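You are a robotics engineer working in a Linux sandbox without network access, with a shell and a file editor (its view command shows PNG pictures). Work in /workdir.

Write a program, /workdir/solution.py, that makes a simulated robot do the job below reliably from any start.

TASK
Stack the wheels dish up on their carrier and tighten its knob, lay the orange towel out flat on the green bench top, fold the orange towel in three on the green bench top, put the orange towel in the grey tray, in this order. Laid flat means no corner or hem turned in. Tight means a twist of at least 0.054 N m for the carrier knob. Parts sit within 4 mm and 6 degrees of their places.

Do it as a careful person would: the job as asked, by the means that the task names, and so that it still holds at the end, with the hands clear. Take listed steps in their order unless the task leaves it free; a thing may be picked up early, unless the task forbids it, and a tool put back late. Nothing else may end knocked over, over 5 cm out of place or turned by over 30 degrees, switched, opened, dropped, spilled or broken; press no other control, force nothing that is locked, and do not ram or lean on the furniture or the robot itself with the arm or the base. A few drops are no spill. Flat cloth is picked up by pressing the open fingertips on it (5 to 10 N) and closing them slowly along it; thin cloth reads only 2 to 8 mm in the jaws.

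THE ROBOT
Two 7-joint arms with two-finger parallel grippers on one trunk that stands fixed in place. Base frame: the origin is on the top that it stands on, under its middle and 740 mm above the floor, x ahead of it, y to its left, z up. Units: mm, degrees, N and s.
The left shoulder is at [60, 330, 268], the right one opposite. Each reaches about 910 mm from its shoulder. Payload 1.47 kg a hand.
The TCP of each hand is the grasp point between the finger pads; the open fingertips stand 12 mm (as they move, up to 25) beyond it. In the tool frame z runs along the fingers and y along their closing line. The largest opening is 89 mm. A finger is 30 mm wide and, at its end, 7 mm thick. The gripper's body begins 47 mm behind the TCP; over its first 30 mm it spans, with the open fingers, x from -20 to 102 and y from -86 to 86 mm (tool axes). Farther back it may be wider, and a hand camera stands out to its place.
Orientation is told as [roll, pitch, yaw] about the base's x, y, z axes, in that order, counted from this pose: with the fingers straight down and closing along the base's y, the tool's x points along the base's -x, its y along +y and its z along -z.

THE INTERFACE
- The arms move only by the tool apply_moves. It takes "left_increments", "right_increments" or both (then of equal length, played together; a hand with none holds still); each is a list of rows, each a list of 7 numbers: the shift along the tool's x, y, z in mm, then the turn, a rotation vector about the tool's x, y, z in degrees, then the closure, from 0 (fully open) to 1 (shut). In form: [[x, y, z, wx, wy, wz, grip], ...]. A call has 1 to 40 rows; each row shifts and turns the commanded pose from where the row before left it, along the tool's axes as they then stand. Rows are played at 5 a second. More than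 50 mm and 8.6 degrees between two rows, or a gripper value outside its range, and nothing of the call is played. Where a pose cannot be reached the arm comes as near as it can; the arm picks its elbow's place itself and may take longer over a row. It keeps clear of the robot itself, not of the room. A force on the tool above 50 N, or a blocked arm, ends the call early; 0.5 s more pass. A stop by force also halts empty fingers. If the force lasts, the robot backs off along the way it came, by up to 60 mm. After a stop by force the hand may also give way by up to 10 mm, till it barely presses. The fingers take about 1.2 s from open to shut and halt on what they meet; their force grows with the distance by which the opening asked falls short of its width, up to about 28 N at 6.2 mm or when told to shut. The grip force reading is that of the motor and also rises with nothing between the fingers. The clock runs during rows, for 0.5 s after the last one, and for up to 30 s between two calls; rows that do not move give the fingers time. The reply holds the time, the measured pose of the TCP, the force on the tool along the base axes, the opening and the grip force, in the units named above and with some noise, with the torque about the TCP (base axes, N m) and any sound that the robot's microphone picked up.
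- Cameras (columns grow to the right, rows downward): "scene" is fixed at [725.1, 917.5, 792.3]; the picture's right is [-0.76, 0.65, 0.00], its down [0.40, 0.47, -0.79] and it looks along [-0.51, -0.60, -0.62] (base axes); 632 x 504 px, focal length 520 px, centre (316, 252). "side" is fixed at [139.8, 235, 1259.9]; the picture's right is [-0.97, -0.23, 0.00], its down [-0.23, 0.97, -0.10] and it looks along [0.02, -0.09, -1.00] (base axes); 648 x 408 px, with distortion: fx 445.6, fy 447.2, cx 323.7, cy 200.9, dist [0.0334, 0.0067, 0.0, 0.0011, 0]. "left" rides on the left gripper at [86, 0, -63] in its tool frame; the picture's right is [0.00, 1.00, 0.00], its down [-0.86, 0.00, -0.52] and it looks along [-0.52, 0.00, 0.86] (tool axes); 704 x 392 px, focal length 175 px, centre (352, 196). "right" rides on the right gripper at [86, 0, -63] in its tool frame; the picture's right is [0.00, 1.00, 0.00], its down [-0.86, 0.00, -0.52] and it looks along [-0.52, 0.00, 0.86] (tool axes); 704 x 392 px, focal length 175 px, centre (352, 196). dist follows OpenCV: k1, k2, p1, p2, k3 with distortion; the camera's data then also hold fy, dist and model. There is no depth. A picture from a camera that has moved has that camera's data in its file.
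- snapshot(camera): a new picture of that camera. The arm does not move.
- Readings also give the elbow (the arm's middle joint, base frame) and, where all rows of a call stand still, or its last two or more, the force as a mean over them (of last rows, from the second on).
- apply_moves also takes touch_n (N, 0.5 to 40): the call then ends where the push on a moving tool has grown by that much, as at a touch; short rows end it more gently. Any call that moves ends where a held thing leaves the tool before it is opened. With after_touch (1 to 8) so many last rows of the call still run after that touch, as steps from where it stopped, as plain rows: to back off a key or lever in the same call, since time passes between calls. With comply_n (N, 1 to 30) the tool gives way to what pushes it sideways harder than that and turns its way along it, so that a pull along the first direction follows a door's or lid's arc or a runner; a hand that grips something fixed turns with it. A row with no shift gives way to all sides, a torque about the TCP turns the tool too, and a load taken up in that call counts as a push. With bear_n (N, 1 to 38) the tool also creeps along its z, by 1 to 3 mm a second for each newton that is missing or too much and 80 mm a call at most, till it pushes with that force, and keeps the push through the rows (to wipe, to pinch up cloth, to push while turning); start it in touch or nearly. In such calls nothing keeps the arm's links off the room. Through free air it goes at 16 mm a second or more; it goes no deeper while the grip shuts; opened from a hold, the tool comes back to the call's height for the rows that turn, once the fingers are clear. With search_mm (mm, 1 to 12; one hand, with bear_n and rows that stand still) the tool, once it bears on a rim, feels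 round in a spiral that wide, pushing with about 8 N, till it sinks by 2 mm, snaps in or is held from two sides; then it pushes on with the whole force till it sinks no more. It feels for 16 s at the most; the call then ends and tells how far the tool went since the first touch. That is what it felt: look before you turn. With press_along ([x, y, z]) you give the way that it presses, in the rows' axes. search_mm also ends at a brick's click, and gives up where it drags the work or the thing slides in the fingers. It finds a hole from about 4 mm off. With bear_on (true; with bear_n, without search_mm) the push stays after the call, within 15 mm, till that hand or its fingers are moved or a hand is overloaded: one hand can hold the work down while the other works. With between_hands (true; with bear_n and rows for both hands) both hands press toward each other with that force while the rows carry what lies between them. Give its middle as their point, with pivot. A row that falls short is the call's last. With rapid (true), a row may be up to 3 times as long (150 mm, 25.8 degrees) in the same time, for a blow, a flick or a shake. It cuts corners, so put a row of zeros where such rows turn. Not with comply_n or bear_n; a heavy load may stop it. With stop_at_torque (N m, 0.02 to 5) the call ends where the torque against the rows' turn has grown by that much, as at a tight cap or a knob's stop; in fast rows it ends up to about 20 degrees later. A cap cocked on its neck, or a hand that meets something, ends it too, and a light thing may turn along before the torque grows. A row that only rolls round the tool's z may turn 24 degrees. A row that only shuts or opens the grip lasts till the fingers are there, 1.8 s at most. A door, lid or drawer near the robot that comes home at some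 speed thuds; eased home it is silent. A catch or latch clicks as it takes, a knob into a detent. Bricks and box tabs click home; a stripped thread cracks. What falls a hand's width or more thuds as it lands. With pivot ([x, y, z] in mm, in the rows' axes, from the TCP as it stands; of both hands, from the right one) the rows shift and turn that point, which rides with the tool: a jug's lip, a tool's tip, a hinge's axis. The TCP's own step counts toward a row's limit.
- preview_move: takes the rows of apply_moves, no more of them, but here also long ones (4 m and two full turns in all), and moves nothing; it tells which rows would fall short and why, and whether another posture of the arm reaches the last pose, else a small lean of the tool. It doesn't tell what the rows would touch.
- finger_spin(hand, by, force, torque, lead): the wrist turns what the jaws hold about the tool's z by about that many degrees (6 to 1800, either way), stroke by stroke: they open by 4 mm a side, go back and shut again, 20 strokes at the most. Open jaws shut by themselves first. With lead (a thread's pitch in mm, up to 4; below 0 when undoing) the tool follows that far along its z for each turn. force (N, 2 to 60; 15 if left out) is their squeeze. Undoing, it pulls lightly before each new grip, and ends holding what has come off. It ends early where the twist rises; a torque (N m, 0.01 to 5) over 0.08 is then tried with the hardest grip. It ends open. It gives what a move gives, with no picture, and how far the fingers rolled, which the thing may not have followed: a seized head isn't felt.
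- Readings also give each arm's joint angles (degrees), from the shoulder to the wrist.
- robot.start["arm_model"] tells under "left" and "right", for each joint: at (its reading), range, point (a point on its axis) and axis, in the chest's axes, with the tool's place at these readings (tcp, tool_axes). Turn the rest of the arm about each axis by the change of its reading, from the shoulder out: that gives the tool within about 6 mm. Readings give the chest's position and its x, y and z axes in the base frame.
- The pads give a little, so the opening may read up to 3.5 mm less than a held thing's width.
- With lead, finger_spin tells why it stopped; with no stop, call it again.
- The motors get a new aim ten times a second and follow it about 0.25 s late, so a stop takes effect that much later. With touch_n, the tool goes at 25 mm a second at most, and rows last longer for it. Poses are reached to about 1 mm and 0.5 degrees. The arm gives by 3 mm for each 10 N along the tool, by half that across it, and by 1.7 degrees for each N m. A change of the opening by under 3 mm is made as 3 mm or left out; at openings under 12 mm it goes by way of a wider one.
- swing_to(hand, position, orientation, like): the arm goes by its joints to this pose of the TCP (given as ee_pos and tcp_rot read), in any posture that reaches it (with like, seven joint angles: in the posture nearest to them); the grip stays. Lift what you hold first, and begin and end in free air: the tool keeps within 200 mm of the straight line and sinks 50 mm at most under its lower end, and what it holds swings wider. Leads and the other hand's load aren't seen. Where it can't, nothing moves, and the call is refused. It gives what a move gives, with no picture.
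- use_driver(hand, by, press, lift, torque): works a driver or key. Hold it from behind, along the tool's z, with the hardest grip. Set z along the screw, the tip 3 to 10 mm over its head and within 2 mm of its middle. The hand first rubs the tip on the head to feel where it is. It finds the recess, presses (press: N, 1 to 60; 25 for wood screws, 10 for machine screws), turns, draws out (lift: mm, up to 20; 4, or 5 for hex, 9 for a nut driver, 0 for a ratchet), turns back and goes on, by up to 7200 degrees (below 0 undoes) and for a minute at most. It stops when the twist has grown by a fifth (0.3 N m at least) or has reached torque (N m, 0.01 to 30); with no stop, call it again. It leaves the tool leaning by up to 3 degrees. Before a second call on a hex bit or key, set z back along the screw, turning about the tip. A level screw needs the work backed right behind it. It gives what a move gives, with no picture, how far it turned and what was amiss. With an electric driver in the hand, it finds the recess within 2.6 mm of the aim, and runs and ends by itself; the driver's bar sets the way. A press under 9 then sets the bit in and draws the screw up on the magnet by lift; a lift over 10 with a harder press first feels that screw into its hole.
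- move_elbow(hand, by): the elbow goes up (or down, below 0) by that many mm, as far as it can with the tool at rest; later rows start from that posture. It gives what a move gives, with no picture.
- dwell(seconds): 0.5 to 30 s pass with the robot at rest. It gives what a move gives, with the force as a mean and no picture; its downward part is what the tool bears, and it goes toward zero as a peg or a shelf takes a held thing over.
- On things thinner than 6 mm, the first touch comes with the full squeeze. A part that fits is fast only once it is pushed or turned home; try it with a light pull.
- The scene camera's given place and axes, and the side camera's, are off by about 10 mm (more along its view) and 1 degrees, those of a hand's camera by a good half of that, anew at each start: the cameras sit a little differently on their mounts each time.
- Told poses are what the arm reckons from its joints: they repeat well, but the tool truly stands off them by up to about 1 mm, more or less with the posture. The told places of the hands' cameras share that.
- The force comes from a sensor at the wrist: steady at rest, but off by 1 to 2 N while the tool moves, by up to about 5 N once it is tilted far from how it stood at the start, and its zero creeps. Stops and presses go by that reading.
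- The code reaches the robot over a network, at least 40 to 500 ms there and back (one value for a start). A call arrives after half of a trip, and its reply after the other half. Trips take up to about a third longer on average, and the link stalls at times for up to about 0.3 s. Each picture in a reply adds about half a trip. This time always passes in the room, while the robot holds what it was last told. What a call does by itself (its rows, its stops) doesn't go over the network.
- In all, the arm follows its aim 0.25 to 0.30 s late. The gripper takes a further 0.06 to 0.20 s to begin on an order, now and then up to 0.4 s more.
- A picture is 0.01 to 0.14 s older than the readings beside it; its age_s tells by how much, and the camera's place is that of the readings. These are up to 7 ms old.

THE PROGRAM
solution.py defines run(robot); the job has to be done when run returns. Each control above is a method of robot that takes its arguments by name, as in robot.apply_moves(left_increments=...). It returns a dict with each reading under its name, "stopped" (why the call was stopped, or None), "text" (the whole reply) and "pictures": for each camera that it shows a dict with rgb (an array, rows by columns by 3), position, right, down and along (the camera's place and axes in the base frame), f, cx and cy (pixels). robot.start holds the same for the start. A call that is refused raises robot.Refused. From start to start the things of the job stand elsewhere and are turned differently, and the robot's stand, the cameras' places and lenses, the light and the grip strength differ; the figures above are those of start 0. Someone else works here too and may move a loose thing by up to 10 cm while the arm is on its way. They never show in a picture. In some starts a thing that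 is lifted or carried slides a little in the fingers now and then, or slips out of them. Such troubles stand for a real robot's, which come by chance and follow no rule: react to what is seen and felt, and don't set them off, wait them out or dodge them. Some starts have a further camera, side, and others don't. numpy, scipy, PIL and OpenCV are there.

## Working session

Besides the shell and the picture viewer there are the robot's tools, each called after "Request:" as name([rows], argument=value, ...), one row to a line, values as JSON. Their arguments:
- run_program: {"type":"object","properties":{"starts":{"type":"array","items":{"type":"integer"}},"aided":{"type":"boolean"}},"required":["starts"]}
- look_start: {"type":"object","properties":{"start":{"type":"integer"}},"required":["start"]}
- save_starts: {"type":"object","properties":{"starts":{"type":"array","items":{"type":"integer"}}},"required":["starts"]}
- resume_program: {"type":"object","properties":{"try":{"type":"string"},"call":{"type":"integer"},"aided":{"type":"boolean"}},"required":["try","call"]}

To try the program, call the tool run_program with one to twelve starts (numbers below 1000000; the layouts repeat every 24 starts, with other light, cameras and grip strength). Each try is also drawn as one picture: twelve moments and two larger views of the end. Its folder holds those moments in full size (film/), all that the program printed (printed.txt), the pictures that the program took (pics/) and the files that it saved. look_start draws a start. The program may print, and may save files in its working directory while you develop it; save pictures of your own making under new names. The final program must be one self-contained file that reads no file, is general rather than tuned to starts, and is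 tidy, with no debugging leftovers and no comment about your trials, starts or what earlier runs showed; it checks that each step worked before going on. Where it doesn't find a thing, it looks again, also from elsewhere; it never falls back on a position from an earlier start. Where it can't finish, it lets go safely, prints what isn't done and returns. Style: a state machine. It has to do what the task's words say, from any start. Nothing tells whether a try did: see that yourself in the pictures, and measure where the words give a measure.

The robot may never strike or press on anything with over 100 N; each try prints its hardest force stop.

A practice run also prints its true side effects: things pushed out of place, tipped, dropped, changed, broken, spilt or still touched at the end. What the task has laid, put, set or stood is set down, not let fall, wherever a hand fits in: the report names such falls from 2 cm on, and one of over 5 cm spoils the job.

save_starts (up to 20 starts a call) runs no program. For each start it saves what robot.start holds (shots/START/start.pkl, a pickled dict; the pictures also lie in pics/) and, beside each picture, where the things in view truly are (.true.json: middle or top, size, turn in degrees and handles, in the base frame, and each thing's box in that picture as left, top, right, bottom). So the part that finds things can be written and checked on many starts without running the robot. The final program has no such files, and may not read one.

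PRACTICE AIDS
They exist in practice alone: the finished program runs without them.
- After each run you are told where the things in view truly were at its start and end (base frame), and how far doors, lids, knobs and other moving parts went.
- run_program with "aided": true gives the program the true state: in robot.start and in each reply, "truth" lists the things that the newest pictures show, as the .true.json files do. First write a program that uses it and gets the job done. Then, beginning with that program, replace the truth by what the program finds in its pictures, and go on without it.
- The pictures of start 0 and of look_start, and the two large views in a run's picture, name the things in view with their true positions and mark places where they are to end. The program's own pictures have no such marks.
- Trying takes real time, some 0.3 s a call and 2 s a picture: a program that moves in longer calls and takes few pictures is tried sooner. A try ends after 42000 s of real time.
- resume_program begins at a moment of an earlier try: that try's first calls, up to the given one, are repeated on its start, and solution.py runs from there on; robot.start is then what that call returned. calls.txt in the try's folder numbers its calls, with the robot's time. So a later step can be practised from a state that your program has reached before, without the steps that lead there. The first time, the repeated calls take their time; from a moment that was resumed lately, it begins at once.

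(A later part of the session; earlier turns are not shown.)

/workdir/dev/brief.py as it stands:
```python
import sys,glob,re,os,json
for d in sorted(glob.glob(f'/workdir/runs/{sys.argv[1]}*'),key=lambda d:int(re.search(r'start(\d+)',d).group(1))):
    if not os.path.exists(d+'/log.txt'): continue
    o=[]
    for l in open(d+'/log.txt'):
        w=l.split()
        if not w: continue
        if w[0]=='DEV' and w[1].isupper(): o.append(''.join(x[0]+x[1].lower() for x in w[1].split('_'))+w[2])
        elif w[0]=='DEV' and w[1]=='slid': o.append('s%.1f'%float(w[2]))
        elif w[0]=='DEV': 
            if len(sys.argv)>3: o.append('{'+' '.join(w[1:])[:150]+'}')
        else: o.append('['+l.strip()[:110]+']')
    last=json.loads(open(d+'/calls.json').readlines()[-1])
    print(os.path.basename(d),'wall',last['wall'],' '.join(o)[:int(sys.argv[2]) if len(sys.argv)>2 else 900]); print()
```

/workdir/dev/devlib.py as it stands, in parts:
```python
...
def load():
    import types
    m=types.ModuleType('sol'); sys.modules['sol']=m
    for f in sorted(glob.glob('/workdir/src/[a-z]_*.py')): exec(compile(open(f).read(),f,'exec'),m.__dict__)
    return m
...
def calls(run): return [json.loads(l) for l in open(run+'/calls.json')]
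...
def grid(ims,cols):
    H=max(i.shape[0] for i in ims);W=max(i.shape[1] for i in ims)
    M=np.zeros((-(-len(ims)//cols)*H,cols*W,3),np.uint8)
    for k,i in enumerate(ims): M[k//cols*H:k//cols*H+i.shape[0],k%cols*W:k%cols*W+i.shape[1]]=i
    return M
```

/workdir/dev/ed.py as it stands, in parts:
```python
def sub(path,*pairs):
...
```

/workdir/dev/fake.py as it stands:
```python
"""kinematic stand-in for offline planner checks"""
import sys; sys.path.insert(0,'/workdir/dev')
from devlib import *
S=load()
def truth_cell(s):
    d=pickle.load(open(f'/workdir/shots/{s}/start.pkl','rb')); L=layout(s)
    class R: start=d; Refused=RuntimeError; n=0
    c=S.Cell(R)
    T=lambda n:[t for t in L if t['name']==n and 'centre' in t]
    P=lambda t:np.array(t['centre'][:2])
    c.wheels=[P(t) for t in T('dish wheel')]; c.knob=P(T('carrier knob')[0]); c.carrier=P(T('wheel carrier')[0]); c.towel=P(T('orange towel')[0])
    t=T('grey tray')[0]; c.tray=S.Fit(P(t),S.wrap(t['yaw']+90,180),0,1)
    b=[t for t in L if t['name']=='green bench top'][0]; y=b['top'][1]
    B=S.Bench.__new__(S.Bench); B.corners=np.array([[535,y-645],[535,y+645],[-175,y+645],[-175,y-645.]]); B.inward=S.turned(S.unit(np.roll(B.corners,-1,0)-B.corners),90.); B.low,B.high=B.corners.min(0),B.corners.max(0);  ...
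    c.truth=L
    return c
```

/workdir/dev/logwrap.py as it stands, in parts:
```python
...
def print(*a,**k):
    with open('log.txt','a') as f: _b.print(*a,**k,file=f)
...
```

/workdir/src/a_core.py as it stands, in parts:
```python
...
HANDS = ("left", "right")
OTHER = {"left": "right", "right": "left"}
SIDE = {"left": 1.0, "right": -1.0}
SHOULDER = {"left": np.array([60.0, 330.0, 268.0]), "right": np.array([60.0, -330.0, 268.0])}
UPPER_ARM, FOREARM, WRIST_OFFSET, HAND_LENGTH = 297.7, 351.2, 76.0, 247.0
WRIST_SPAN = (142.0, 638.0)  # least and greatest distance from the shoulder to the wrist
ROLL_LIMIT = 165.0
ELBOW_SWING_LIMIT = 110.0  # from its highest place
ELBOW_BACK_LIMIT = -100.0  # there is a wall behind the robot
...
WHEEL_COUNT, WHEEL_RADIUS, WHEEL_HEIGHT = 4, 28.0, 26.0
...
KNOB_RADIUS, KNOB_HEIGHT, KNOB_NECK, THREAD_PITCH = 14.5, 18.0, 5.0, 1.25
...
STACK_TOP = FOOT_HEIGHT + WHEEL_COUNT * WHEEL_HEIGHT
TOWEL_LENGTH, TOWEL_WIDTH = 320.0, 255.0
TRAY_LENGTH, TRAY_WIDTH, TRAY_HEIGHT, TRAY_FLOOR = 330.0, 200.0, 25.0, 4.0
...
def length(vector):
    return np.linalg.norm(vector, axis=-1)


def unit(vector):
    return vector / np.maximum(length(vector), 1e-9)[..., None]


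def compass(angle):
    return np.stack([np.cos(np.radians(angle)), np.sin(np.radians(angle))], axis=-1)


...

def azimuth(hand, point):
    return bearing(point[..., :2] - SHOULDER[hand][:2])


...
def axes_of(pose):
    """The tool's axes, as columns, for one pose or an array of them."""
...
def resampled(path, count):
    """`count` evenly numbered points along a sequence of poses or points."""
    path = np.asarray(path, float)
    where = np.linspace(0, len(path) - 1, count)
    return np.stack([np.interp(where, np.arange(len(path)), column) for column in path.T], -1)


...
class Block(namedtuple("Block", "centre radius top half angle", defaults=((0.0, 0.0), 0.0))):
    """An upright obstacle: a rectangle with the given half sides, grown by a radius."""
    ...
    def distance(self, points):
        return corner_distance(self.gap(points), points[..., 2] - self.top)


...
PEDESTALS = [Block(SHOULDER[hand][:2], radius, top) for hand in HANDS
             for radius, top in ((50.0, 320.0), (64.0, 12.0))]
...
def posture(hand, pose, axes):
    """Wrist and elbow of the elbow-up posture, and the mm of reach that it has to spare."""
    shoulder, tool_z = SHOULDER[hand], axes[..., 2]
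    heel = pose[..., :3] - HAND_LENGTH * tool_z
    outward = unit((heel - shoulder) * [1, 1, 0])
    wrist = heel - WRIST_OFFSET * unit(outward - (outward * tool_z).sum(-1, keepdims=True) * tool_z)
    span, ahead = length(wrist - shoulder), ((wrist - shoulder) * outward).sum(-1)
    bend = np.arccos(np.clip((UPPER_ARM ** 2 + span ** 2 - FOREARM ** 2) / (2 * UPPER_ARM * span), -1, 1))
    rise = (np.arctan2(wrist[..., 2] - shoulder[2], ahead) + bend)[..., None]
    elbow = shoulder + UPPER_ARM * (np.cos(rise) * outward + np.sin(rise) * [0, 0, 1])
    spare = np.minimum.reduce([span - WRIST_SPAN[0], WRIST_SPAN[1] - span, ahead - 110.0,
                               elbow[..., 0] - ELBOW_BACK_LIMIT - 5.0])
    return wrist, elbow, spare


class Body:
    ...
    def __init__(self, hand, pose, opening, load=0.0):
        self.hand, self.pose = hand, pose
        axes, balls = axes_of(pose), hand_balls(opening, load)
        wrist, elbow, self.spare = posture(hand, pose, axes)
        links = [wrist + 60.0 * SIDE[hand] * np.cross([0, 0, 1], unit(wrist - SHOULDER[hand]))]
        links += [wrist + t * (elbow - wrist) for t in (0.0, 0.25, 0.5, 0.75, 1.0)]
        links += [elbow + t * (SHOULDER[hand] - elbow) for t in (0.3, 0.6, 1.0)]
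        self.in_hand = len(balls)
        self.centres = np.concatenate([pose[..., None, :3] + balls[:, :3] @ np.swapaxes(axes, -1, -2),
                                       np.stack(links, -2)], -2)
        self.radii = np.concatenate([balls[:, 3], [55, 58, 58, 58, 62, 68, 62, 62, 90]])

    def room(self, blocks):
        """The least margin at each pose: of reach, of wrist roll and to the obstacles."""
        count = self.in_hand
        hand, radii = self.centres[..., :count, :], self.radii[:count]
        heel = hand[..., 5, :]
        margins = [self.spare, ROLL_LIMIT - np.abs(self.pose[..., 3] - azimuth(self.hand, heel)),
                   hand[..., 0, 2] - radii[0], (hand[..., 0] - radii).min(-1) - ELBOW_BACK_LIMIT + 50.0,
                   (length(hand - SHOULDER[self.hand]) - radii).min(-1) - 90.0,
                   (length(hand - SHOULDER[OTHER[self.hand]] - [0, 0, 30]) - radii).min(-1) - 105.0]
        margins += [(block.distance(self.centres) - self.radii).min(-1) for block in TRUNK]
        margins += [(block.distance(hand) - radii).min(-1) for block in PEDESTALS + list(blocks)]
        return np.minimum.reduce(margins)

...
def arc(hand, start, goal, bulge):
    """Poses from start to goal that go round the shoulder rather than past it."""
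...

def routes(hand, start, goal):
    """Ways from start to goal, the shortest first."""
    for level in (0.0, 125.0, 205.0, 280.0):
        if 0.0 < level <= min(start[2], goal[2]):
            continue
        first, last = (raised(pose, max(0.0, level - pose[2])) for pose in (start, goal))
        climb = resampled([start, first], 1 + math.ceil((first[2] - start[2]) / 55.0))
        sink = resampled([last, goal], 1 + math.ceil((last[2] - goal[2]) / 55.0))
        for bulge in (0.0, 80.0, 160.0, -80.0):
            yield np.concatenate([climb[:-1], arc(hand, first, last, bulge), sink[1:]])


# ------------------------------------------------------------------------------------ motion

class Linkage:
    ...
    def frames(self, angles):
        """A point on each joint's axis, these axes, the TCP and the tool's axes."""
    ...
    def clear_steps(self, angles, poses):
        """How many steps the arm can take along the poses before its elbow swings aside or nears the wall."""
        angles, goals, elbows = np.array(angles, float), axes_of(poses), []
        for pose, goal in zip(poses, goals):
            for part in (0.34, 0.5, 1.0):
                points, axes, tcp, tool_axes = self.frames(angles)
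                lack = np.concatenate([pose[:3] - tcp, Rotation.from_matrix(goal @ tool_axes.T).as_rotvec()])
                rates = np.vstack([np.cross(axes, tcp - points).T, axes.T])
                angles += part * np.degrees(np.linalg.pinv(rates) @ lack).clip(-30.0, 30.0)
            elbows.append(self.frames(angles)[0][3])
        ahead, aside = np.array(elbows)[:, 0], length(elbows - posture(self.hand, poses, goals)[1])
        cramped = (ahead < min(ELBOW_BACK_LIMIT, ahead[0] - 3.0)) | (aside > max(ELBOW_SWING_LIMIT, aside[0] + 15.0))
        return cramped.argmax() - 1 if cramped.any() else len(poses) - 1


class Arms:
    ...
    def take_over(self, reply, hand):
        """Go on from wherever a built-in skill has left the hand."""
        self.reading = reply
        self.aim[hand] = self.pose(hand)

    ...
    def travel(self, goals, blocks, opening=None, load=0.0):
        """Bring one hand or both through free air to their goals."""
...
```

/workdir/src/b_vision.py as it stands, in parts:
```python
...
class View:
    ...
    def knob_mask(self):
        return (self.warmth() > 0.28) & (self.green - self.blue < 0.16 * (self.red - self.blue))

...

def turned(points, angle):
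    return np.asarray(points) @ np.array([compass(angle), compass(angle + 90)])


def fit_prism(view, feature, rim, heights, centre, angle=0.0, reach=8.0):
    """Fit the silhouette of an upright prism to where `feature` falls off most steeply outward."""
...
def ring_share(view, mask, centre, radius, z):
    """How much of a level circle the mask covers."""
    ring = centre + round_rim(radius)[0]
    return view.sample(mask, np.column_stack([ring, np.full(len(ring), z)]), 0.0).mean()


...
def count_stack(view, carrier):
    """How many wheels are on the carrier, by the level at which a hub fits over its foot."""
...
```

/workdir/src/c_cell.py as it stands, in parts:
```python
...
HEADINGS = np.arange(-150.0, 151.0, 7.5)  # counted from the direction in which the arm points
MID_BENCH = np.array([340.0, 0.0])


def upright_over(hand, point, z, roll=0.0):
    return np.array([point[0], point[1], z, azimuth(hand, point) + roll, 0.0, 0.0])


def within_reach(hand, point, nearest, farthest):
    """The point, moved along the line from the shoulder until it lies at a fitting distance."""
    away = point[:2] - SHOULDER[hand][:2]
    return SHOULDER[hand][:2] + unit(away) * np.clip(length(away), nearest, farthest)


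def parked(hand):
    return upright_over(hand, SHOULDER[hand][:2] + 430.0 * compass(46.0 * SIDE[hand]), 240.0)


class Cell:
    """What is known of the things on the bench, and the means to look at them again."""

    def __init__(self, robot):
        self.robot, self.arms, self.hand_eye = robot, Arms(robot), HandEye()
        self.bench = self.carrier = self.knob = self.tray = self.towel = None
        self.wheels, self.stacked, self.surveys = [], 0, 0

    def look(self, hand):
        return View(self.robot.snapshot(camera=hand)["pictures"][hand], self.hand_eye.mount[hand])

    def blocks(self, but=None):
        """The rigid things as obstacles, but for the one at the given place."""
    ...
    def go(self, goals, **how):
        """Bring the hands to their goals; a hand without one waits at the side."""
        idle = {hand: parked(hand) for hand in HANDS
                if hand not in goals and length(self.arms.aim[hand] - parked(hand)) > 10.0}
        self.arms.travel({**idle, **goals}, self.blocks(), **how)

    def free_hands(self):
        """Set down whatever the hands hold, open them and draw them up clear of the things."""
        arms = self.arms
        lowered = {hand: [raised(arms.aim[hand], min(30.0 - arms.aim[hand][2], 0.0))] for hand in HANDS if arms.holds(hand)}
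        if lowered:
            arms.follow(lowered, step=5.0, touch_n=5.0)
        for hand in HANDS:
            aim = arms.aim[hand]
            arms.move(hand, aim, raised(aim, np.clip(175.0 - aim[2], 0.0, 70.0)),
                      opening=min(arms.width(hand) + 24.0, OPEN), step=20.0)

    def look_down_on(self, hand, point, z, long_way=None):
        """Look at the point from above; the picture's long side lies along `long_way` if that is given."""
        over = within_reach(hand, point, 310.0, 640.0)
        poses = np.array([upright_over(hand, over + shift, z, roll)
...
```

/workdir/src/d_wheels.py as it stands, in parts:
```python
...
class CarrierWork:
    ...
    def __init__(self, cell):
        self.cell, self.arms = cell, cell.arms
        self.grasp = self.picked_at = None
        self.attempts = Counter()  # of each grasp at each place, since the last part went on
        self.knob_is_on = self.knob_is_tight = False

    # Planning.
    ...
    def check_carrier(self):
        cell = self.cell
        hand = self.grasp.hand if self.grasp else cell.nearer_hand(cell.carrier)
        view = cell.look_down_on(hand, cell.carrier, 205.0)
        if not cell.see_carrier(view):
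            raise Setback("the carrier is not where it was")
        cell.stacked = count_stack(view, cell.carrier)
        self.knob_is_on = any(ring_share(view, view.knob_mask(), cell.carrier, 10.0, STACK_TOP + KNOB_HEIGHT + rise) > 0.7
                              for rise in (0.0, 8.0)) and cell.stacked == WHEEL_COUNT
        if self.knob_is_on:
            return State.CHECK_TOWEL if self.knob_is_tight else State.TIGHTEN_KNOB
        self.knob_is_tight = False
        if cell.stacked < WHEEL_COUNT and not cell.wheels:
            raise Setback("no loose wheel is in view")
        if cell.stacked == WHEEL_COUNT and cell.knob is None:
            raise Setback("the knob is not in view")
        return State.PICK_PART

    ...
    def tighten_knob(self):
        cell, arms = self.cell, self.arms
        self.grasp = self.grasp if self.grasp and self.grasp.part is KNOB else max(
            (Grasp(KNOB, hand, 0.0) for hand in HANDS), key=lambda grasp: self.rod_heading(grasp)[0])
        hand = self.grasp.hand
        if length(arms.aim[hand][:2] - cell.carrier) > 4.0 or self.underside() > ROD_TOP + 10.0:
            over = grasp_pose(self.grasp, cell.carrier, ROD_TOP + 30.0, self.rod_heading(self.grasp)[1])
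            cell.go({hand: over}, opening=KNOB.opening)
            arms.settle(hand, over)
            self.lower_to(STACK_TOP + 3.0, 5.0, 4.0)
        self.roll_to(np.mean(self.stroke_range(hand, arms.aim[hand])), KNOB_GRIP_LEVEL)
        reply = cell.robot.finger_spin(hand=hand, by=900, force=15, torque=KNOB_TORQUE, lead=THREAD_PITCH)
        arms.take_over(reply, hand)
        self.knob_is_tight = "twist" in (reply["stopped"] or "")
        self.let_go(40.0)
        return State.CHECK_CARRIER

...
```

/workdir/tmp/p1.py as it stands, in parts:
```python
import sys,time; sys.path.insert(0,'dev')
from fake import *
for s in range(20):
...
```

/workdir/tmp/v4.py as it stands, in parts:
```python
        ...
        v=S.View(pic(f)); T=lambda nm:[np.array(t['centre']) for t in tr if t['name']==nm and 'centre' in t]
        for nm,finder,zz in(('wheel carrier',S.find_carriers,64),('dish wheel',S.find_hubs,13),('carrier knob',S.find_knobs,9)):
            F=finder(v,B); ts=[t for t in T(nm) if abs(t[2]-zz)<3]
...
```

```bash
cd /workdir; python3 - <<'E'
import sys; sys.path.insert(0,'dev')
from devlib import *
ims=[cv2.imread(f'shots/{s}/pics/000_scene.png') for s in (0,17,12,5)]
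cv2.imwrite('tmp/a.png',grid(ims,2))
E
python3 tmp/p1.py; grep -l "blocked" runs/*/calls.json; python3 - <<'E'
import json,glob
for f in sorted(glob.glob('/workdir/runs/*/calls.json')):
    for l in open(f):
        c=json.loads(l); r=c['r']
        if 'leant on' in r.get('text','') and r.get('stopped'):
            h='left' if 'left' in r['stopped'] else 'right'
            print(f.split('/')[-2],c['n'],h,r[h+'_elbow'],[round(x) for x in r[h+'_joint angles']],r['stopped'][30:110])
E
```

```text
0: | l 22   34  30 | l 22   32  74 | l  0   28  59 | l 11   56  89 | l  0   73  59 stroke 306 0.4
1: | l 22   28  48 | l 22   30  74 | l  0   76  77 | l 11   21 110 | l 32 RELAY  16 123 0.3
2: | l 22   34  48 | l 22   34  74 | l 11   30 121 | r 22   29  91 | r  0   25  89 stroke 306 0.4
3: | l 22   26  33 | l 22   34  31 | l  0   67  50 | l  0   76  53 | r  0   13  38 stroke 312 0.4
4: | r 22   34  24 | r 22   34  74 | r  0   42  75 | r 22   19 126 | r  0   73 119 stroke 306 0.5
5: | l 22   24  48 | l 22   22  44 route 4 -1 | l 11   25 122 | l 22   34 126 | l 32 RELAY  16 134 0.6
6: | r 22   24  34 | r 22   31  74 | r  0   62  68 | r  0   73  68 | r  0   73  68 stroke 312 0.6
7: | l 22   34  48 | l 22   26  74 route 4 -0 | l  0   70 111 | l  0   33 111 | l  0   73 111 stroke 312 0.6
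8: | l 22   34  48 | l 22   33  74 | l 22   26 100 route 14 -0 | l 22   23 120 | r  0   30  13 stroke 324 0.6
9: | l 22   26  48 | l 22   34  74 | l  0   75  32 | l  0   76  32 | l  0   70  32 stroke 306 0.5
10: | l 22   26  24 | l 22   34  49 | l 11   22 122 | l 22   22  98 | l  0   73  87 stroke 312 0.6
11: | l 22   34  48 | l 22   32  62 | l  0   28  71 | l  0   49  71 | l  0   73  71 stroke 306 0.5
12: | r 22   34  26 | r 22   28  33 | r 22   31  27 | r 22   32  24 | l  0   60  -9 stroke 90 0.5
13: | l 22   34  48 | l 22   34  74 | l  0   27  82 | l 11   25 127 | l  0   71 154 stroke 306 0.5
14: | l 22   28  48 | l 22   25  59 | l  0   76  47 | l 22   13  59 | l  0   73  46 stroke 306 0.4
15: | l 22   26  48 | l 22   34  74 | l 11   32 106 | r 22   26  26 | r  0   73  69 stroke 306 0.4
16: | l 22   30  32 route 25 -0 | l 22   30  55 | l  0   27  74 | l 11   25 119 | l  0   30  82 stroke 312 0.4
17: | l 22   30  33 | l 22   34  33 | l 11   46  28 | l 22   19  33 | r  0    5  44 route -7 1 stroke 222 0.4
18: | l 22   22  27 | l 22   34  27 | l 22   34  27 | l 22   34  27 | l 22 RELAY  20  28 0.5
19: | l 22   34  48 | l 22   31  59 | l  0   69  42 | r 22   25  58 | r  0   26  86 stroke 306 0.5
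runs/005_start1/calls.json
runs/005_start12/calls.json
runs/005_start16/calls.json
runs/005_start19/calls.json
runs/005_start3/calls.json
runs/005_start8/calls.json
runs/006_start0/calls.json
runs/006_start17/calls.json
005_start1 61 left [-116.0, 255.1, 495.9] [-13, -47, 42, 164, 42, 80, 17] the arm was blocked (upper arm on something outside); the commanded pose is now 
005_start12 428 left [-120.1, 432.0, 481.9] [35, -53, 22, 177, -3, 45, -111] the arm was blocked; the commanded pose is now the measured one
005_start12 429 left [-120.2, 434.0, 480.9] [35, -54, 21, 175, -3, 48, -112] the arm was blocked (upper arm on something outside); the commanded pose is now 
005_start12 431 left [-120.1, 431.0, 482.8] [35, -53, 21, 175, -3, 48, -111] the arm was blocked (upper arm on something outside); the commanded pose is now 
005_start12 432 left [-106.0, 446.0, 485.8] [39, -53, 15, 174, -8, 50, -108] the arm was blocked (upper arm on something outside); the commanded pose is now 
005_start12 449 left [-121.0, 425.0, 484.0] [32, -53, 15, 176, -3, 64, -68] the arm was blocked; the commanded pose is now the measured one
005_start12 450 left [-122.1, 425.9, 484.0] [32, -53, 15, 176, -3, 64, -67] the arm was blocked (upper arm on something outside); the commanded pose is now 
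005_start16 7 left [-127.0, 469.9, 452.0] [33, -62, -17, 148, -14, 93, 43] the arm was blocked (upper arm on something outside); the commanded pose is now 
005_start19 86 left [-112.0, 447.8, 479.9] [37, -55, 10, 168, 10, 66, -96] the arm was blocked (upper arm on something outside); the commanded pose is now 
005_start19 97 left [-128.0, 237.0, 479.0] [-14, -50, 55, 144, 41, 75, 101] the arm was blocked (upper arm on something outside); the commanded pose is now 
005_start3 36 left [-120.2, 449.0, 474.0] [37, -56, 14, 174, -12, 54, -104] the arm was blocked; the commanded pose is now the measured one
005_start3 37 left [-111.0, 461.1, 473.8] [40, -56, 10, 173, -15, 56, -102] the arm was blocked (upper arm on something outside); the commanded pose is now 
005_start3 280 left [-114.9, 289.9, 506.0] [1, -42, 54, 143, 36, 88, 1] the arm was blocked (upper arm on something outside); the commanded pose is now 
005_start3 300 left [-118.0, 276.1, 501.0] [-5, -45, 46, 145, 41, 92, 22]  the arm was blocked (upper arm on something outside); the commanded pose is now
005_start3 309 left [-129.1, 181.0, 443.1] [-28, -60, 51, 132, 43, 94, 89] the arm was blocked (upper arm on something outside); the commanded pose is now 
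005_start3 349 left [-126.0, 274.0, 494.0] [-5, -47, 50, 144, 43, 94, 19]  the arm was blocked (upper arm on something outside); the commanded pose is now
005_start3 360 left [-117.0, 295.8, 504.8] [0, -44, 40, 160, 41, 63, 65] the arm was blocked; the commanded pose is now the measured one
005_start8 320 left [-126.8, 279.9, 494.1] [-4, -47, 45, 163, 38, 60, 15] the arm was blocked (upper arm on something outside); the commanded pose is now 
005_start8 321 left [-117.8, 299.0, 505.0] [1, -45, 39, 163, 33, 60, 18] the arm was blocked (upper arm on something outside); the commanded pose is now 
005_start8 349 left [-129.9, 354.0, 496.1] [11, -50, 14, 168, 12, 62, -33] the arm was blocked (upper arm on something outside); the commanded pose is now 
005_start8 350 left [-129.9, 353.0, 495.8] [10, -50, 13, 166, 12, 65, -34] the arm was blocked (upper arm on something outside); the commanded pose is now 
006_start0 87 left [-94.9, 277.8, 517.0] [-26, -42, -25, 169, -32, 59, -50] the arm was blocked (forearm on something outside); the commanded pose is now th
006_start17 84 left [-86.1, 257.8, 517.0] [-35, -42, -29, 172, -18, 71, 16] the arm was blocked (forearm on something outside); the commanded pose is now th
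```

View /workdir/tmp/a.png

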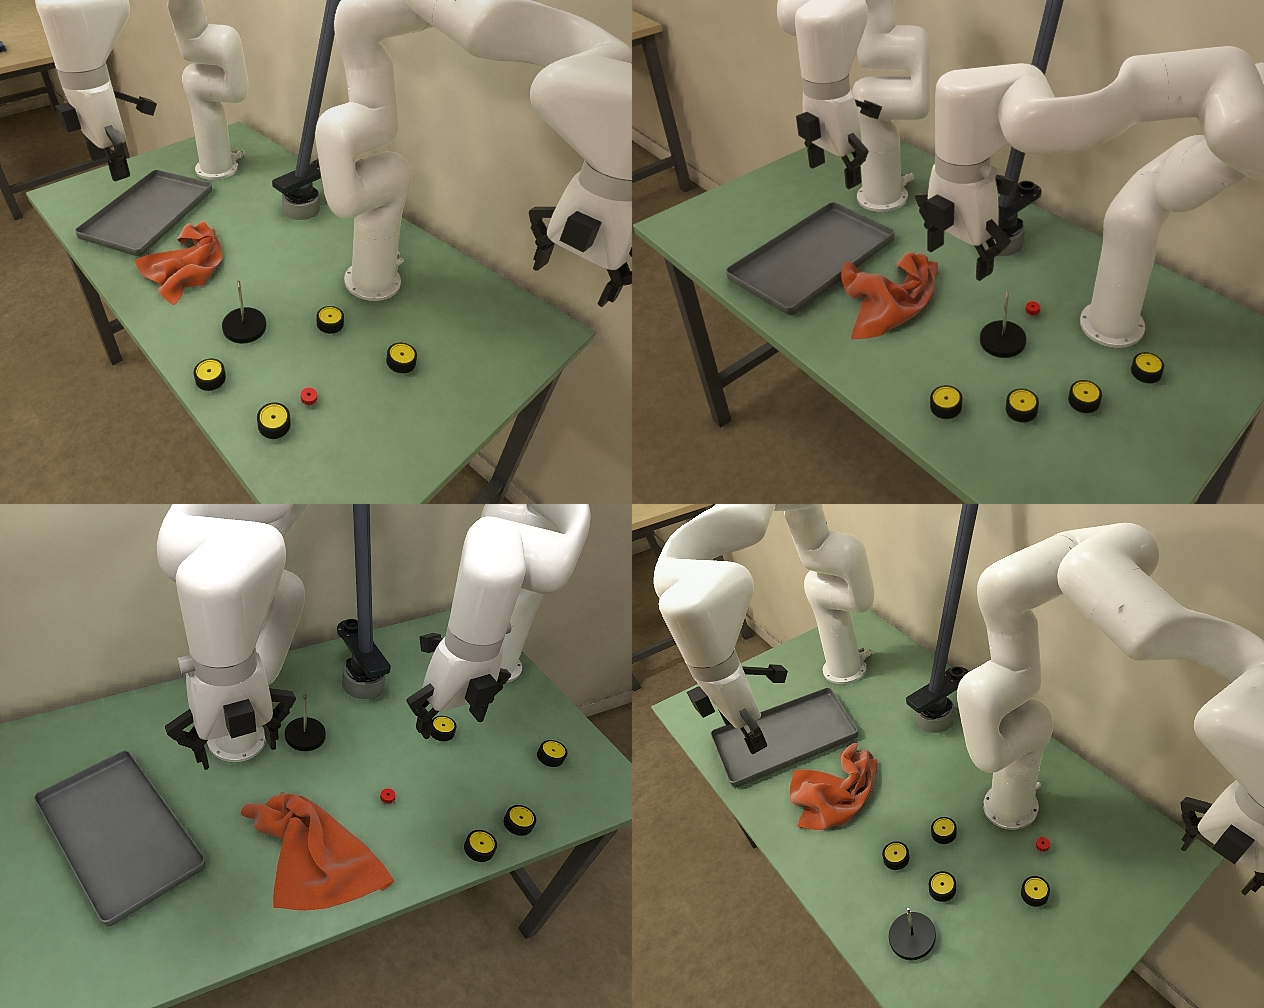

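```bash
cd /workdir; python3 dev/brief.py 006_start12 1500; python3 dev/brief.py 006_start17 1100; python3 - <<'E'
import sys; sys.path.insert(0,'dev')
from fake import *
for s in range(20):
    c=truth_cell(s)
    f=lambda p:' '.join('%s%3.0f@%4.0f'%(h[0],S.length(p-S.SHOULDER[h][:2]),S.azimuth(h,p)) for h in S.HANDS)
    print(s,'carrier',c.carrier,f(c.carrier),' knob',c.knob,f(c.knob),'tray',c.tray.centre,round(c.tray.angle), 'bench y',c.bench.low[1])
E
```

```text
006_start12 wall 1244.6 Su0 ChCa22 PiPa24 BrOvRo31 s0.4 ThWh34 ChCa38 PiPa44 BrOvRo51 s0.2 ThWh54 ChCa58 PiPa60 BrOvRo67 s0.1 ThWh72 ChCa76 PiPa80 BrOvRo87 s0.3 ThWh96 ChCa102 PiPa104 BrOvRo113 [BRING_OVER_ROD: the left arm fell short of its goal] SeAs114 ChCa118 PiPa120 BrOvRo127 [BRING_OVER_ROD: the left arm fell short of its goal] SeAs128 ChCa132 PiPa134 BrOvRo141 [BRING_OVER_ROD: the left arm fell short of its goal] SeAs142 ChCa146 PiPa148 BrOvRo155 [BRING_OVER_ROD: the left arm fell short of its goal] SeAs156 ChCa160 PiPa162 BrOvRo169 [BRING_OVER_ROD: the left arm fell short of its goal] SeAs170 ChCa174 PiPa176 SeAs183 ChCa187 PiPa189 [Not done: tighten the knob, lay the towel out flat, fold the towel in three, put the towel in the tray]

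006_start17 wall 4981.1 Su0 ChCa23 PiPa25 BrOvRo32 s0.5 ThWh35 ChCa40 PiPa42 BrOvRo50 s0.1 ThWh53 ChCa57 PiPa59 BrOvRo66 s0.5 ThWh69 ChCa74 PiPa76 BrOvRo83 [BRING_OVER_ROD: stopped in row 1 (left hand): the arm was blocked (forearm on something outside); the commande] SeAs84 ChCa88 PiPa90 BrOvRo97 s0.9 ThWh100 ChCa103 PiPa105 [PICK_PART: the right arm fell short of its goal] FrHa107 Su109 ChCa120 [CHECK_CARRIER: no loose wheel is in view] FrHa122 Su124 ChCa132 PiPa134 [PICK_PART: the right arm fell short of its goal] FrHa136 Su138 ChCa146 PiPa148 [PICK_PART: the right arm fell short of its goal] FrHa150 Su152 ChCa162 PiPa164 PiPa166 SeAs173 ChCa177 PiPa179 BrOvRo187 s0.6 StKn191 TiKn219 ChCa222 ChTo224 SpTo226 ChTo246 SpTo251 ChTo269 SpTo271 ChTo286 FoTo288 ChTo297 FoTo301 ChTo309 StTo311 ChTr325 [Not done: put the towel in the tray]

0 carrier [357. 259.] l305@ -13 r660@  63  knob [368. 480.] l343@  26 r867@  69 tray [ 319. -248.] 27 bench y -565.0
1 carrier [231. -99.] l462@ -68 r287@  53  knob [103.  29.] l304@ -82 r362@  83 tray [ 206. -526.] 8 bench y -865.0
2 carrier [387. -47.] l499@ -49 r432@  41  knob [147.  54.] l289@ -73 r394@  77 tray [ 219. -614.] -19 bench y -865.0
3 carrier [136.  75.] l266@ -73 r412@  79  knob [103. -84.] l416@ -84 r250@  80 tray [ 286. -557.] -21 bench y -865.0
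4 carrier [255. -54.] l431@ -63 r338@  55  knob [497.  39.] l525@ -34 r572@  40 tray [ 194. -545.] 5 bench y -865.0
5 carrier [421. 409.] l370@  12 r822@  64  knob [ 88. 449.] l122@  77 r780@  88 tray [ 326. -213.] -12 bench y -565.0
6 carrier [316. -64.] l470@ -57 r369@  46  knob [249. 165.] l251@ -41 r530@  69 tray [ 223. -555.] 14 bench y -865.0
7 carrier [419. 278.] l363@  -8 r706@  59  knob [441. 116.] l437@ -29 r587@  49 tray [ 315. -448.] 26 bench y -765.0
8 carrier [385. 269.] l331@ -11 r681@  62  knob [153. 171.] l184@ -60 r510@  79 tray [ 332. -366.] -8 bench y -665.0
9 carrier [344. 340.] l284@   2 r728@  67  knob [248.  19.] l363@ -59 r396@  62 tray [ 303. -460.] -13 bench y -765.0
10 carrier [314. -74.] l477@ -58 r361@  45  knob [406. 182.] l376@ -23 r618@  56 tray [ 308. -615.] 21 bench y -865.0
11 carrier [249. 117.] l285@ -48 r485@  67  knob [401.  17.] l463@ -43 r487@  45 tray [ 220. -606.] -22 bench y -865.0
12 carrier [ 103. -188.] l520@ -85 r148@  73  knob [321. -97.] l500@ -59 r350@  42 tray [ 204. -606.] 15 bench y -865.0
13 carrier [464.  24.] l507@ -37 r537@  41  knob [306.   1.] l411@ -53 r412@  53 tray [ 334. -504.] -11 bench y -865.0
14 carrier [204. -80.] l435@ -71 r289@  60  knob [350. 205.] l316@ -23 r609@  62 tray [ 302. -621.] -27 bench y -865.0
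15 carrier [371. 210.] l333@ -21 r623@  60  knob [229.  25.] l349@ -61 r393@  65 tray [ 333. -469.] 16 bench y -765.0
16 carrier [274. 118.] l301@ -45 r496@  64  knob [305. 295.] l247@  -8 r671@  69 tray [ 336. -381.] 4 bench y -665.0
17 carrier [243. 199.] l225@ -36 r560@  71  knob [138. 192.] l159@ -61 r528@  82 tray [ 329. -264.] 6 bench y -665.0
18 carrier [250. 306.] l192@  -7 r664@  73  knob [154. 419.] l129@  43 r755@  83 tray [ 264. -128.] 4 bench y -465.0
19 carrier [271.  59.] l343@ -52 r443@  62  knob [215. 162.] l229@ -47 r516@  73 tray [ 245. -521.] 5 bench y -765.0
```

```bash
cd /workdir; python3 - <<'E'
import sys; sys.path.insert(0,'dev')
from devlib import *
for run,ns in (('006_start12',(114,128,142)),('006_start17',(106,107,136,150))):
    for c in calls('runs/'+run):
        if c['n'] in ns and 'left_ee_pos' in c['r']:
            r=c['r']; print(run,c['n'],[ (np.round(r[h+'_ee_pos']).tolist(),np.round(r[h+'_tcp_rot']).tolist(),np.round(r[h+'_joint angles']).tolist()) for h in ('left','right')])
            print('   ',[l[:260] for l in r['text'].split('\n') if not l.startswith(('left_','right_','chest','clock','stopped','hardest','stops so'))])
E
```

```text
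006_start12 114 [([154.0, -175.0, 160.0], [0.0, -0.0, -154.0], [51.0, 14.0, 30.0, 113.0, -8.0, 54.0, 111.0]), ([359.0, -640.0, 240.0], [-0.0, -0.0, 134.0], [-11.0, -9.0, -34.0, 123.0, -5.0, 65.0, 4.0])]
    ['left hand out of reach, approached as far as the arm can: row 8 (row 8: the arm would meet the other arm; short by 8.0 mm and 1.0 degrees)', "left joints allow a turn about the tool's z of: [120.0, -70.0]"]
006_start12 128 [([149.0, -172.0, 166.0], [0.0, -0.0, 119.0], [44.0, 14.0, 39.0, 113.0, -11.0, 56.0, 26.0]), ([359.0, -640.0, 240.0], [-0.0, -0.0, 134.0], [-11.0, -9.0, -34.0, 123.0, -5.0, 65.0, 4.0])]
    ['left hand out of reach, approached as far as the arm can: row 11 (row 11: the arm would meet the other arm; short by 22.0 mm and 2.0 degrees)', "left joints allow a turn about the tool's z of: [0.0, -70.0]"]
006_start12 142 [([148.0, -171.0, 166.0], [0.0, -0.0, 119.0], [43.0, 14.0, 40.0, 114.0, -11.0, 56.0, 26.0]), ([359.0, -640.0, 240.0], [-0.0, -0.0, 134.0], [-11.0, -9.0, -34.0, 123.0, -5.0, 65.0, 4.0])]
    ['left hand out of reach, approached as far as the arm can: row 11 (row 11: the arm would meet the other arm; short by 24.0 mm and 3.0 degrees)', "left joints allow a turn about the tool's z of: [30.0, -70.0]"]
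006_start17 106 [([358.0, 639.0, 240.0], [-0.0, -0.0, -134.0], [-25.0, -8.0, -20.0, 123.0, -3.0, 65.0, 3.0]), ([359.0, -639.0, 240.0], [0.0, 0.0, 134.0], [-2.0, -11.0, -42.0, 124.0, -8.0, 65.0, 6.0])]
    ["left joints allow a turn about the tool's z of: [180.0, -170.0]"]
006_start17 107 [([359.0, 639.0, 240.0], [-0.0, -0.0, -134.0], [-25.0, -8.0, -20.0, 123.0, -3.0, 65.0, 3.0]), ([186.0, 198.0, 128.0], [-0.0, 0.0, 134.0], [85.0, 20.0, -9.0, 108.0, 4.0, 52.0, 120.0])]
    ['right hand out of reach, approached as far as the arm can: row 31 (row 31: the arm would meet the other arm; short by 14.0 mm and 0.0 degrees)', "right joints allow a turn about the tool's z of: [60.0, -160.0]"]
006_start17 136 [([359.0, 639.0, 240.0], [-0.0, 0.0, -134.0], [3.0, -12.0, -46.0, 123.0, -9.0, 65.0, 7.0]), ([144.0, 191.0, 126.0], [0.0, 0.0, 134.0], [66.0, 18.0, 16.0, 112.0, -6.0, 51.0, 131.0])]
    ['right hand out of reach, approached as far as the arm can: row 30 (row 30: the arm would meet the other arm; short by 6.0 mm and 0.0 degrees)', "right joints allow a turn about the tool's z of: [50.0, -140.0]"]
006_start17 150 [([360.0, 639.0, 240.0], [-0.0, -0.0, -134.0], [-7.0, -10.0, -36.0, 123.0, -6.0, 65.0, 5.0]), ([158.0, 193.0, 127.0], [-0.0, 0.0, 134.0], [70.0, 19.0, 10.0, 111.0, -5.0, 51.0, 128.0])]
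    ['right hand out of reach, approached as far as the arm can: row 32 (row 32: the arm would meet the other arm; short by 22.0 mm and 0.0 degrees)', "right joints allow a turn about the tool's z of: [50.0, -150.0]"]
```

```bash
cd /workdir; python3 - <<'E'
import sys; sys.path.insert(0,'dev')
from devlib import *
for run in sorted(glob.glob('runs/00[3-6]_start*')):
    C=calls(run); last=None; out=[]
    for c in C:
        r=c['r']; t=[t for t in r.get('truth',[]) if t['name']=='wheel carrier' and 'centre' in t]
        if t:
            now=(t[0]['centre'][:2],t[0]['yaw'])
            if last is None or np.hypot(*np.subtract(now[0],last[0]))>2 or abs(now[1]-last[1])>2: out.append(f"#{c['n']} {now}")
            last=now
        if c['name']=='finger_spin':
            h=c['kw']['hand']; out.append(f"\n   SPIN#{c['n']} tq={c['kw'].get('torque')} rolled {r.get('fingers rolled')} {r['stopped']}")
    if any('SPIN' in o for o in out): print(run[5:],' '.join(out)[:900])
E
```

```text
Traceback (most recent call last):
  File "<stdin>", line 4, in <module>
  File "/workdir/dev/devlib.py", line 10, in calls
    def calls(run): return [json.loads(l) for l in open(run+'/calls.json')]
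                                                   ~~~~^^^^^^^^^^^^^^^^^^^
FileNotFoundError: [Errno 2] No such file or directory: 'runs/003_start12/calls.json'
```

```bash
cd /workdir; cat > dev/spin.py <<'E'
import sys; sys.path.insert(0,'/workdir/dev')
from devlib import *
for f in sorted(glob.glob(f'/workdir/runs/{sys.argv[1]}_start*/calls.json')):
    run=os.path.dirname(f); C=calls(run); last=None; out=[]
    for c in C:
        r=c['r']; t=[t for t in r.get('truth',[]) if t['name']=='wheel carrier' and 'centre' in t]
        if t:
            now=(t[0]['centre'][:2],t[0].get('yaw',0))
            if last is None or np.hypot(*np.subtract(now[0],last[0]))>2 or abs(now[1]-last[1])>2: out.append(f"#{c['n']} {now}")
            last=now
        if c['name']=='finger_spin':
            out.append(f"\n   SPIN#{c['n']} tq={c['kw'].get('torque')} rolled {r.get('fingers rolled')} {(r['stopped'] or '')[:200]}")
    if any('SPIN' in o for o in out): print(os.path.basename(run),' '.join(out)[:650])
E
python3 dev/spin.py '00[56]'
```

```text
005_start0 #0 ([357.0, 259.0], -33.0) #119 ([356.0, 259.0], -99.0) #123 ([355.0, 257.0], -159.0) 
   SPIN#142 tq=0.1 rolled 552.0 the twist at the wrist rose to the torque asked for
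005_start10 #0 ([314.0, -74.0], 18.0) #139 ([314.0, -75.0], -96.0) 
   SPIN#142 tq=0.1 rolled 1080.0  #152 ([313.0, -75.0], -104.0) 
   SPIN#152 tq=0.1 rolled 1036.0 the twist at the wrist rose to the torque asked for
005_start14 #0 ([204.0, -80.0], 125.0) #113 ([205.0, -81.0], 140.0) #117 ([205.0, -81.0], 74.0) #140 ([205.0, -81.0], 70.0) 
   SPIN#140 tq=0.1 rolled 675.0  
   SPIN#148 tq=0.1 rolled 1050.0  #158 ([206.0, -80.0], 54.0) 
   SPIN#158 tq=0.1 rolled 407.0 the twist at the wrist rose to the torque asked for
005_start16 #0 ([274.0, 118.0], 174.0) #191 ([274.0, 117.0], 110.0) 
   SPIN#194 tq=0.1 rolled 1080.0  #204 ([273.0, 119.0], 104.0) 
   SPIN#204 tq=0.1 rolled 1031.0 the twist at the wrist rose to the torque asked for
006_start0 #0 ([357.0, 259.0], -33.0) #11 ([298.0, 236.0], -35.0) #12 ([296.0, 235.0], -35.0) #13 ([292.0, 234.0], -35.0) #165 ([294.0, 233.0], -43.0) 
   SPIN#165 tq=0.08 rolled 367.0 the twist at the wrist rose to the torque asked for
006_start17 #0 ([243.0, 199.0], -69.0) #107 ([242.0, 196.0], -78.0) #109 ([243.0, 194.0], -79.0) #110 ([242.0, 197.0], -79.0) #221 ([243.0, 196.0], -87.0) 
   SPIN#221 tq=0.08 rolled 311.0 the twist at the wrist rose to the torque asked for
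006_start5 #0 ([421.0, 409.0], -72.0) #168 ([420.0, 409.0], -79.0) 
   SPIN#168 tq=0.08 rolled 366.0 the twist at the wrist rose to the torque asked for 
   SPIN#190 tq=0.08 rolled 1.0 the twist at the wrist rose to the torque asked for #230 ([420.0, 410.0], -84.0) 
   SPIN#230 tq=0.08 rolled 1.0 the twist at the wrist rose to the torque asked for
```

```bash
cd /workdir; cat dev/ed.py; python3 - <<'E'
import sys; sys.path.insert(0,'dev')
from ed import sub
sub('a_core.py',
'TOWEL_LENGTH, TOWEL_WIDTH = 320.0, 255.0','TOWEL_LENGTH, TOWEL_WIDTH = 357.0, 255.0',
'''    spare = np.minimum.reduce([span - WRIST_SPAN[0], WRIST_SPAN[1] - span, ahead - 110.0,
                               elbow[..., 0] - ELBOW_BACK_LIMIT - 5.0])
    return wrist, elbow, spare
''','''    spare = np.minimum.reduce([span - WRIST_SPAN[0], WRIST_SPAN[1] - span, ahead - 110.0, wall_gap(elbow, outward) - 5.0])
    return wrist, elbow, spare


def wall_gap(elbow, outward):
    """Room between the wall and the elbow, whose housing stands out to the side of the arm."""
    return elbow[..., 0] - 30.0 * np.abs(outward[..., 1]) - ELBOW_BACK_LIMIT
''',
'''        links = [wrist + 60.0 * SIDE[hand] * np.cross([0, 0, 1], unit(wrist - SHOULDER[hand]))]
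''','''        outer_side = SIDE[hand] * unit(np.cross([0, 0, 1], wrist - SHOULDER[hand]))
        links = [wrist + 60.0 * outer_side, SHOULDER[hand] - SHOULDER_HOUSING * outer_side]
''',
'[55, 58, 58, 58, 62, 68, 62, 62, 90]','[55, 55, 58, 58, 58, 62, 68, 62, 62, 75]',
'''                   (length(hand - SHOULDER[OTHER[self.hand]] - [0, 0, 30]) - radii).min(-1) - 105.0]
''','''                   (length(hand - SHOULDER[OTHER[self.hand]] - [SHOULDER_HOUSING, 0, 0]) - radii).min(-1) - 60.0]
        other_arm = Block(SHOULDER[OTHER[self.hand]][:2], 68.0, 600.0)
''',
'for block in PEDESTALS + list(blocks)]','for block in [other_arm, *PEDESTALS, *blocks]]',
'WRIST_SPAN = (142.0, 638.0)','SHOULDER_HOUSING = 88.0  # how far its middle stands out to the inner side of the arm\nWRIST_SPAN = (142.0, 638.0)',
('def routes(hand','# ------------------------------------------------------------------------------------ motion'),
'''def within_reach(hand, point, nearest, farthest):
    """The point, moved along the line from the shoulder until it lies at a fitting distance."""
    away = point[:2] - SHOULDER[hand][:2]
    return SHOULDER[hand][:2] + unit(away) * np.clip(length(away), nearest, farthest)


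def routes(hand, start, goal):
    """Ways from start to goal, the shortest first."""
    for level in (0.0, 125.0, 205.0, 280.0):
        if 0.0 < level <= min(start[2], goal[2]):
            continue
        for nearest in (300.0, 0.0)[level == 0.0:]:
            first, last = (np.array([*within_reach(hand, pose, nearest, math.inf), level, *pose[3:]])
                           if pose[2] < level else pose for pose in (start, goal))
            climb = resampled([start, first], 1 + math.ceil(length(first - start) / 55.0))
            sink = resampled([last, goal], 1 + math.ceil(length(last - goal) / 55.0))
            for bulge in (0.0, 80.0, 160.0, -80.0):
                yield np.concatenate([climb[:-1], arc(hand, first, last, bulge), sink[1:]])


''',
('        angles, goals, elbows = np.array(angles, float)','        return cramped.argmax()'),
'''        angles, joints = np.array(angles, float), []
        for pose, goal in zip(poses, axes_of(poses)):
            for part in (0.34, 0.5, 1.0):
                points, axes, tcp, tool_axes = self.frames(angles)
                lack = np.concatenate([pose[:3] - tcp, Rotation.from_matrix(goal @ tool_axes.T).as_rotvec()])
                rates = np.vstack([np.cross(axes, tcp - points).T, axes.T])
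                angles += part * np.degrees(np.linalg.pinv(rates) @ lack).clip(-30.0, 30.0)
            joints.append(self.frames(angles)[0])
        elbows, wrists = np.array(joints)[:, 3], np.array(joints)[:, 5]
        outward = unit((wrists - SHOULDER[self.hand])[:, :2])
        gap, aside = wall_gap(elbows, outward), np.abs(((elbows - SHOULDER[self.hand])[:, :2] * turned(outward, 90.0)).sum(1))
        cramped = (gap < min(0.0, gap[0] - 5.0)) | (aside > max(ELBOW_SWING_LIMIT, aside[0] + 40.0))
''',
'ELBOW_SWING_LIMIT = 110.0  # from its highest place','ELBOW_SWING_LIMIT = 105.0  # sideways from its highest place',
'''def azimuth(hand''','''def turned(points, angle):
    return np.asarray(points) @ np.array([compass(angle), compass(angle + 90)])


def azimuth(hand''')
sub('b_vision.py','''def turned(points, angle):
    return np.asarray(points) @ np.array([compass(angle), compass(angle + 90)])


''','')
sub('c_cell.py',
('def within_reach','class Cell'),
'''def parked(hand, angle=46.0):
    return upright_over(hand, SHOULDER[hand][:2] + 430.0 * compass(angle * SIDE[hand]), 240.0)


''',
('        """Bring the hands to their goals','    def free_hands'),
'''        """Bring the hands to their goals; a hand without one waits at the side."""
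        arms = self.arms
        idle = {hand: parked(hand) for hand in HANDS if hand not in goals
                and min(length(arms.aim[hand] - pose) for pose in (parked(hand), parked(hand, ASIDE))) > 10.0}
        for hand in set(HANDS) - set(goals):
            if goals and length(goals[OTHER[hand]][:2] - SHOULDER[hand][:2]) < 240.0 and length(arms.aim[hand] - parked(hand, ASIDE)) > 10.0:
                arms.travel(idle, self.blocks(), **how)
                self.turn_aside(hand)
                idle = {}
        arms.travel({**idle, **goals}, self.blocks(), **how)

    def turn_aside(self, hand):
        """Turn a waiting arm's first joint outward, so that the other hand finds room beside its shoulder."""
        pose = parked(hand, ASIDE)
        orientation = Rotation.from_matrix(axes_of(pose) * [-1, 1, -1]).as_euler("xyz", degrees=True)
        self.arms.take_over(self.robot.swing_to(hand=hand, position=pose[:3].tolist(), orientation=orientation.tolist(),
                                                like=[-ASIDE, -10.0, 0.0, 123.0, 0.0, 65.0, 0.0]), hand)

''',
'MID_BENCH = np.array([340.0, 0.0])','MID_BENCH = np.array([340.0, 0.0])\nASIDE = 85.0  # how far an arm turns outward to make way for the other')
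sub('d_wheels.py',
('        cell.stacked = count_stack(view','        if self.knob_is_on:\n            return'),
'''        self.knob_is_on = any(ring_share(view, view.knob_mask(), cell.carrier, 10.0, STACK_TOP + KNOB_HEIGHT + rise) > 0.7
                              for rise in (0.0, 8.0)) and cell.stacked == WHEEL_COUNT
''',
'''        self.knob_is_tight = False
        if cell.stacked <''','''        cell.stacked, self.knob_is_tight = count_stack(view, cell.carrier), False
        if cell.stacked <''')
E
python3 tmp/p1.py | grep -n "route\|RELAY\|^12\|^17\|^18"; python3 - <<'E'
import pickle,numpy as np
m=pickle.load(open('/workdir/shots/0/start.pkl','rb'))['arm_model']['right']; print(m['at'],np.round(m['point']).tolist(),m['tcp'])
E
```

```text
def sub(path,*pairs):
    p='/workdir/src/'+path; s=open(p).read()
    for a,b in zip(pairs[::2],pairs[1::2]):
        if isinstance(a,tuple):
            i=s.index(a[0]); j=s.index(a[1],i+1) if a[1] else len(s); s=s[:i]+b+s[j:]
        else:
            assert s.count(a)==1,(s.count(a),a); s=s.replace(a,b)
    open(p,'w').write(s)
2:1: | l 22   28  48 | l 22   30  74 | l  0   76  77 | l 11   21 103 | l 32 RELAY  16 123 0.5
3:2: | l 22   34  48 | l 22   34  74 | l 11   30 121 | r 22   29  91 route 2 -1 | r  0   25  89 stroke 306 0.7
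6:5: | l 22   24  48 | l 22   22  44 | l 11   25 122 | l 22   34 126 | l 32 RELAY  16 134 0.6
13:12: | l 22   34  43 | l 22   28  26 | l 11   56  27 | l 11   56  27 | l  0   57  11 stroke 114 0.5
18:17: | l 22   30  25 | l 22   34  25 | l 11   46  24 | l 22   19  25 | r  0   22  40 stroke 174 0.4
19:18: | l 22   22  24 | l 22   34  24 | l 22   34  24 | l 22   34  24 | l 22 RELAY  20  25 0.3
20:19: | l 22   34  48 | l 22   31  59 | l  0   69  42 | r 22   25  58 route 1 -6 | r  0   26  86 stroke 306 0.4
[35.13, 11.76, 7.38, 87.4, -1.57, 80.94, -137.38] [[60.0, -330.0, 0.0], [60.0, -330.0, 0.0], [109.0, -296.0, 287.0], [147.0, -261.0, 276.0], [406.0, -25.0, 299.0], [406.0, -25.0, 299.0], [462.0, 26.0, 202.0]] [462.1, 26.2, 52.1]
```

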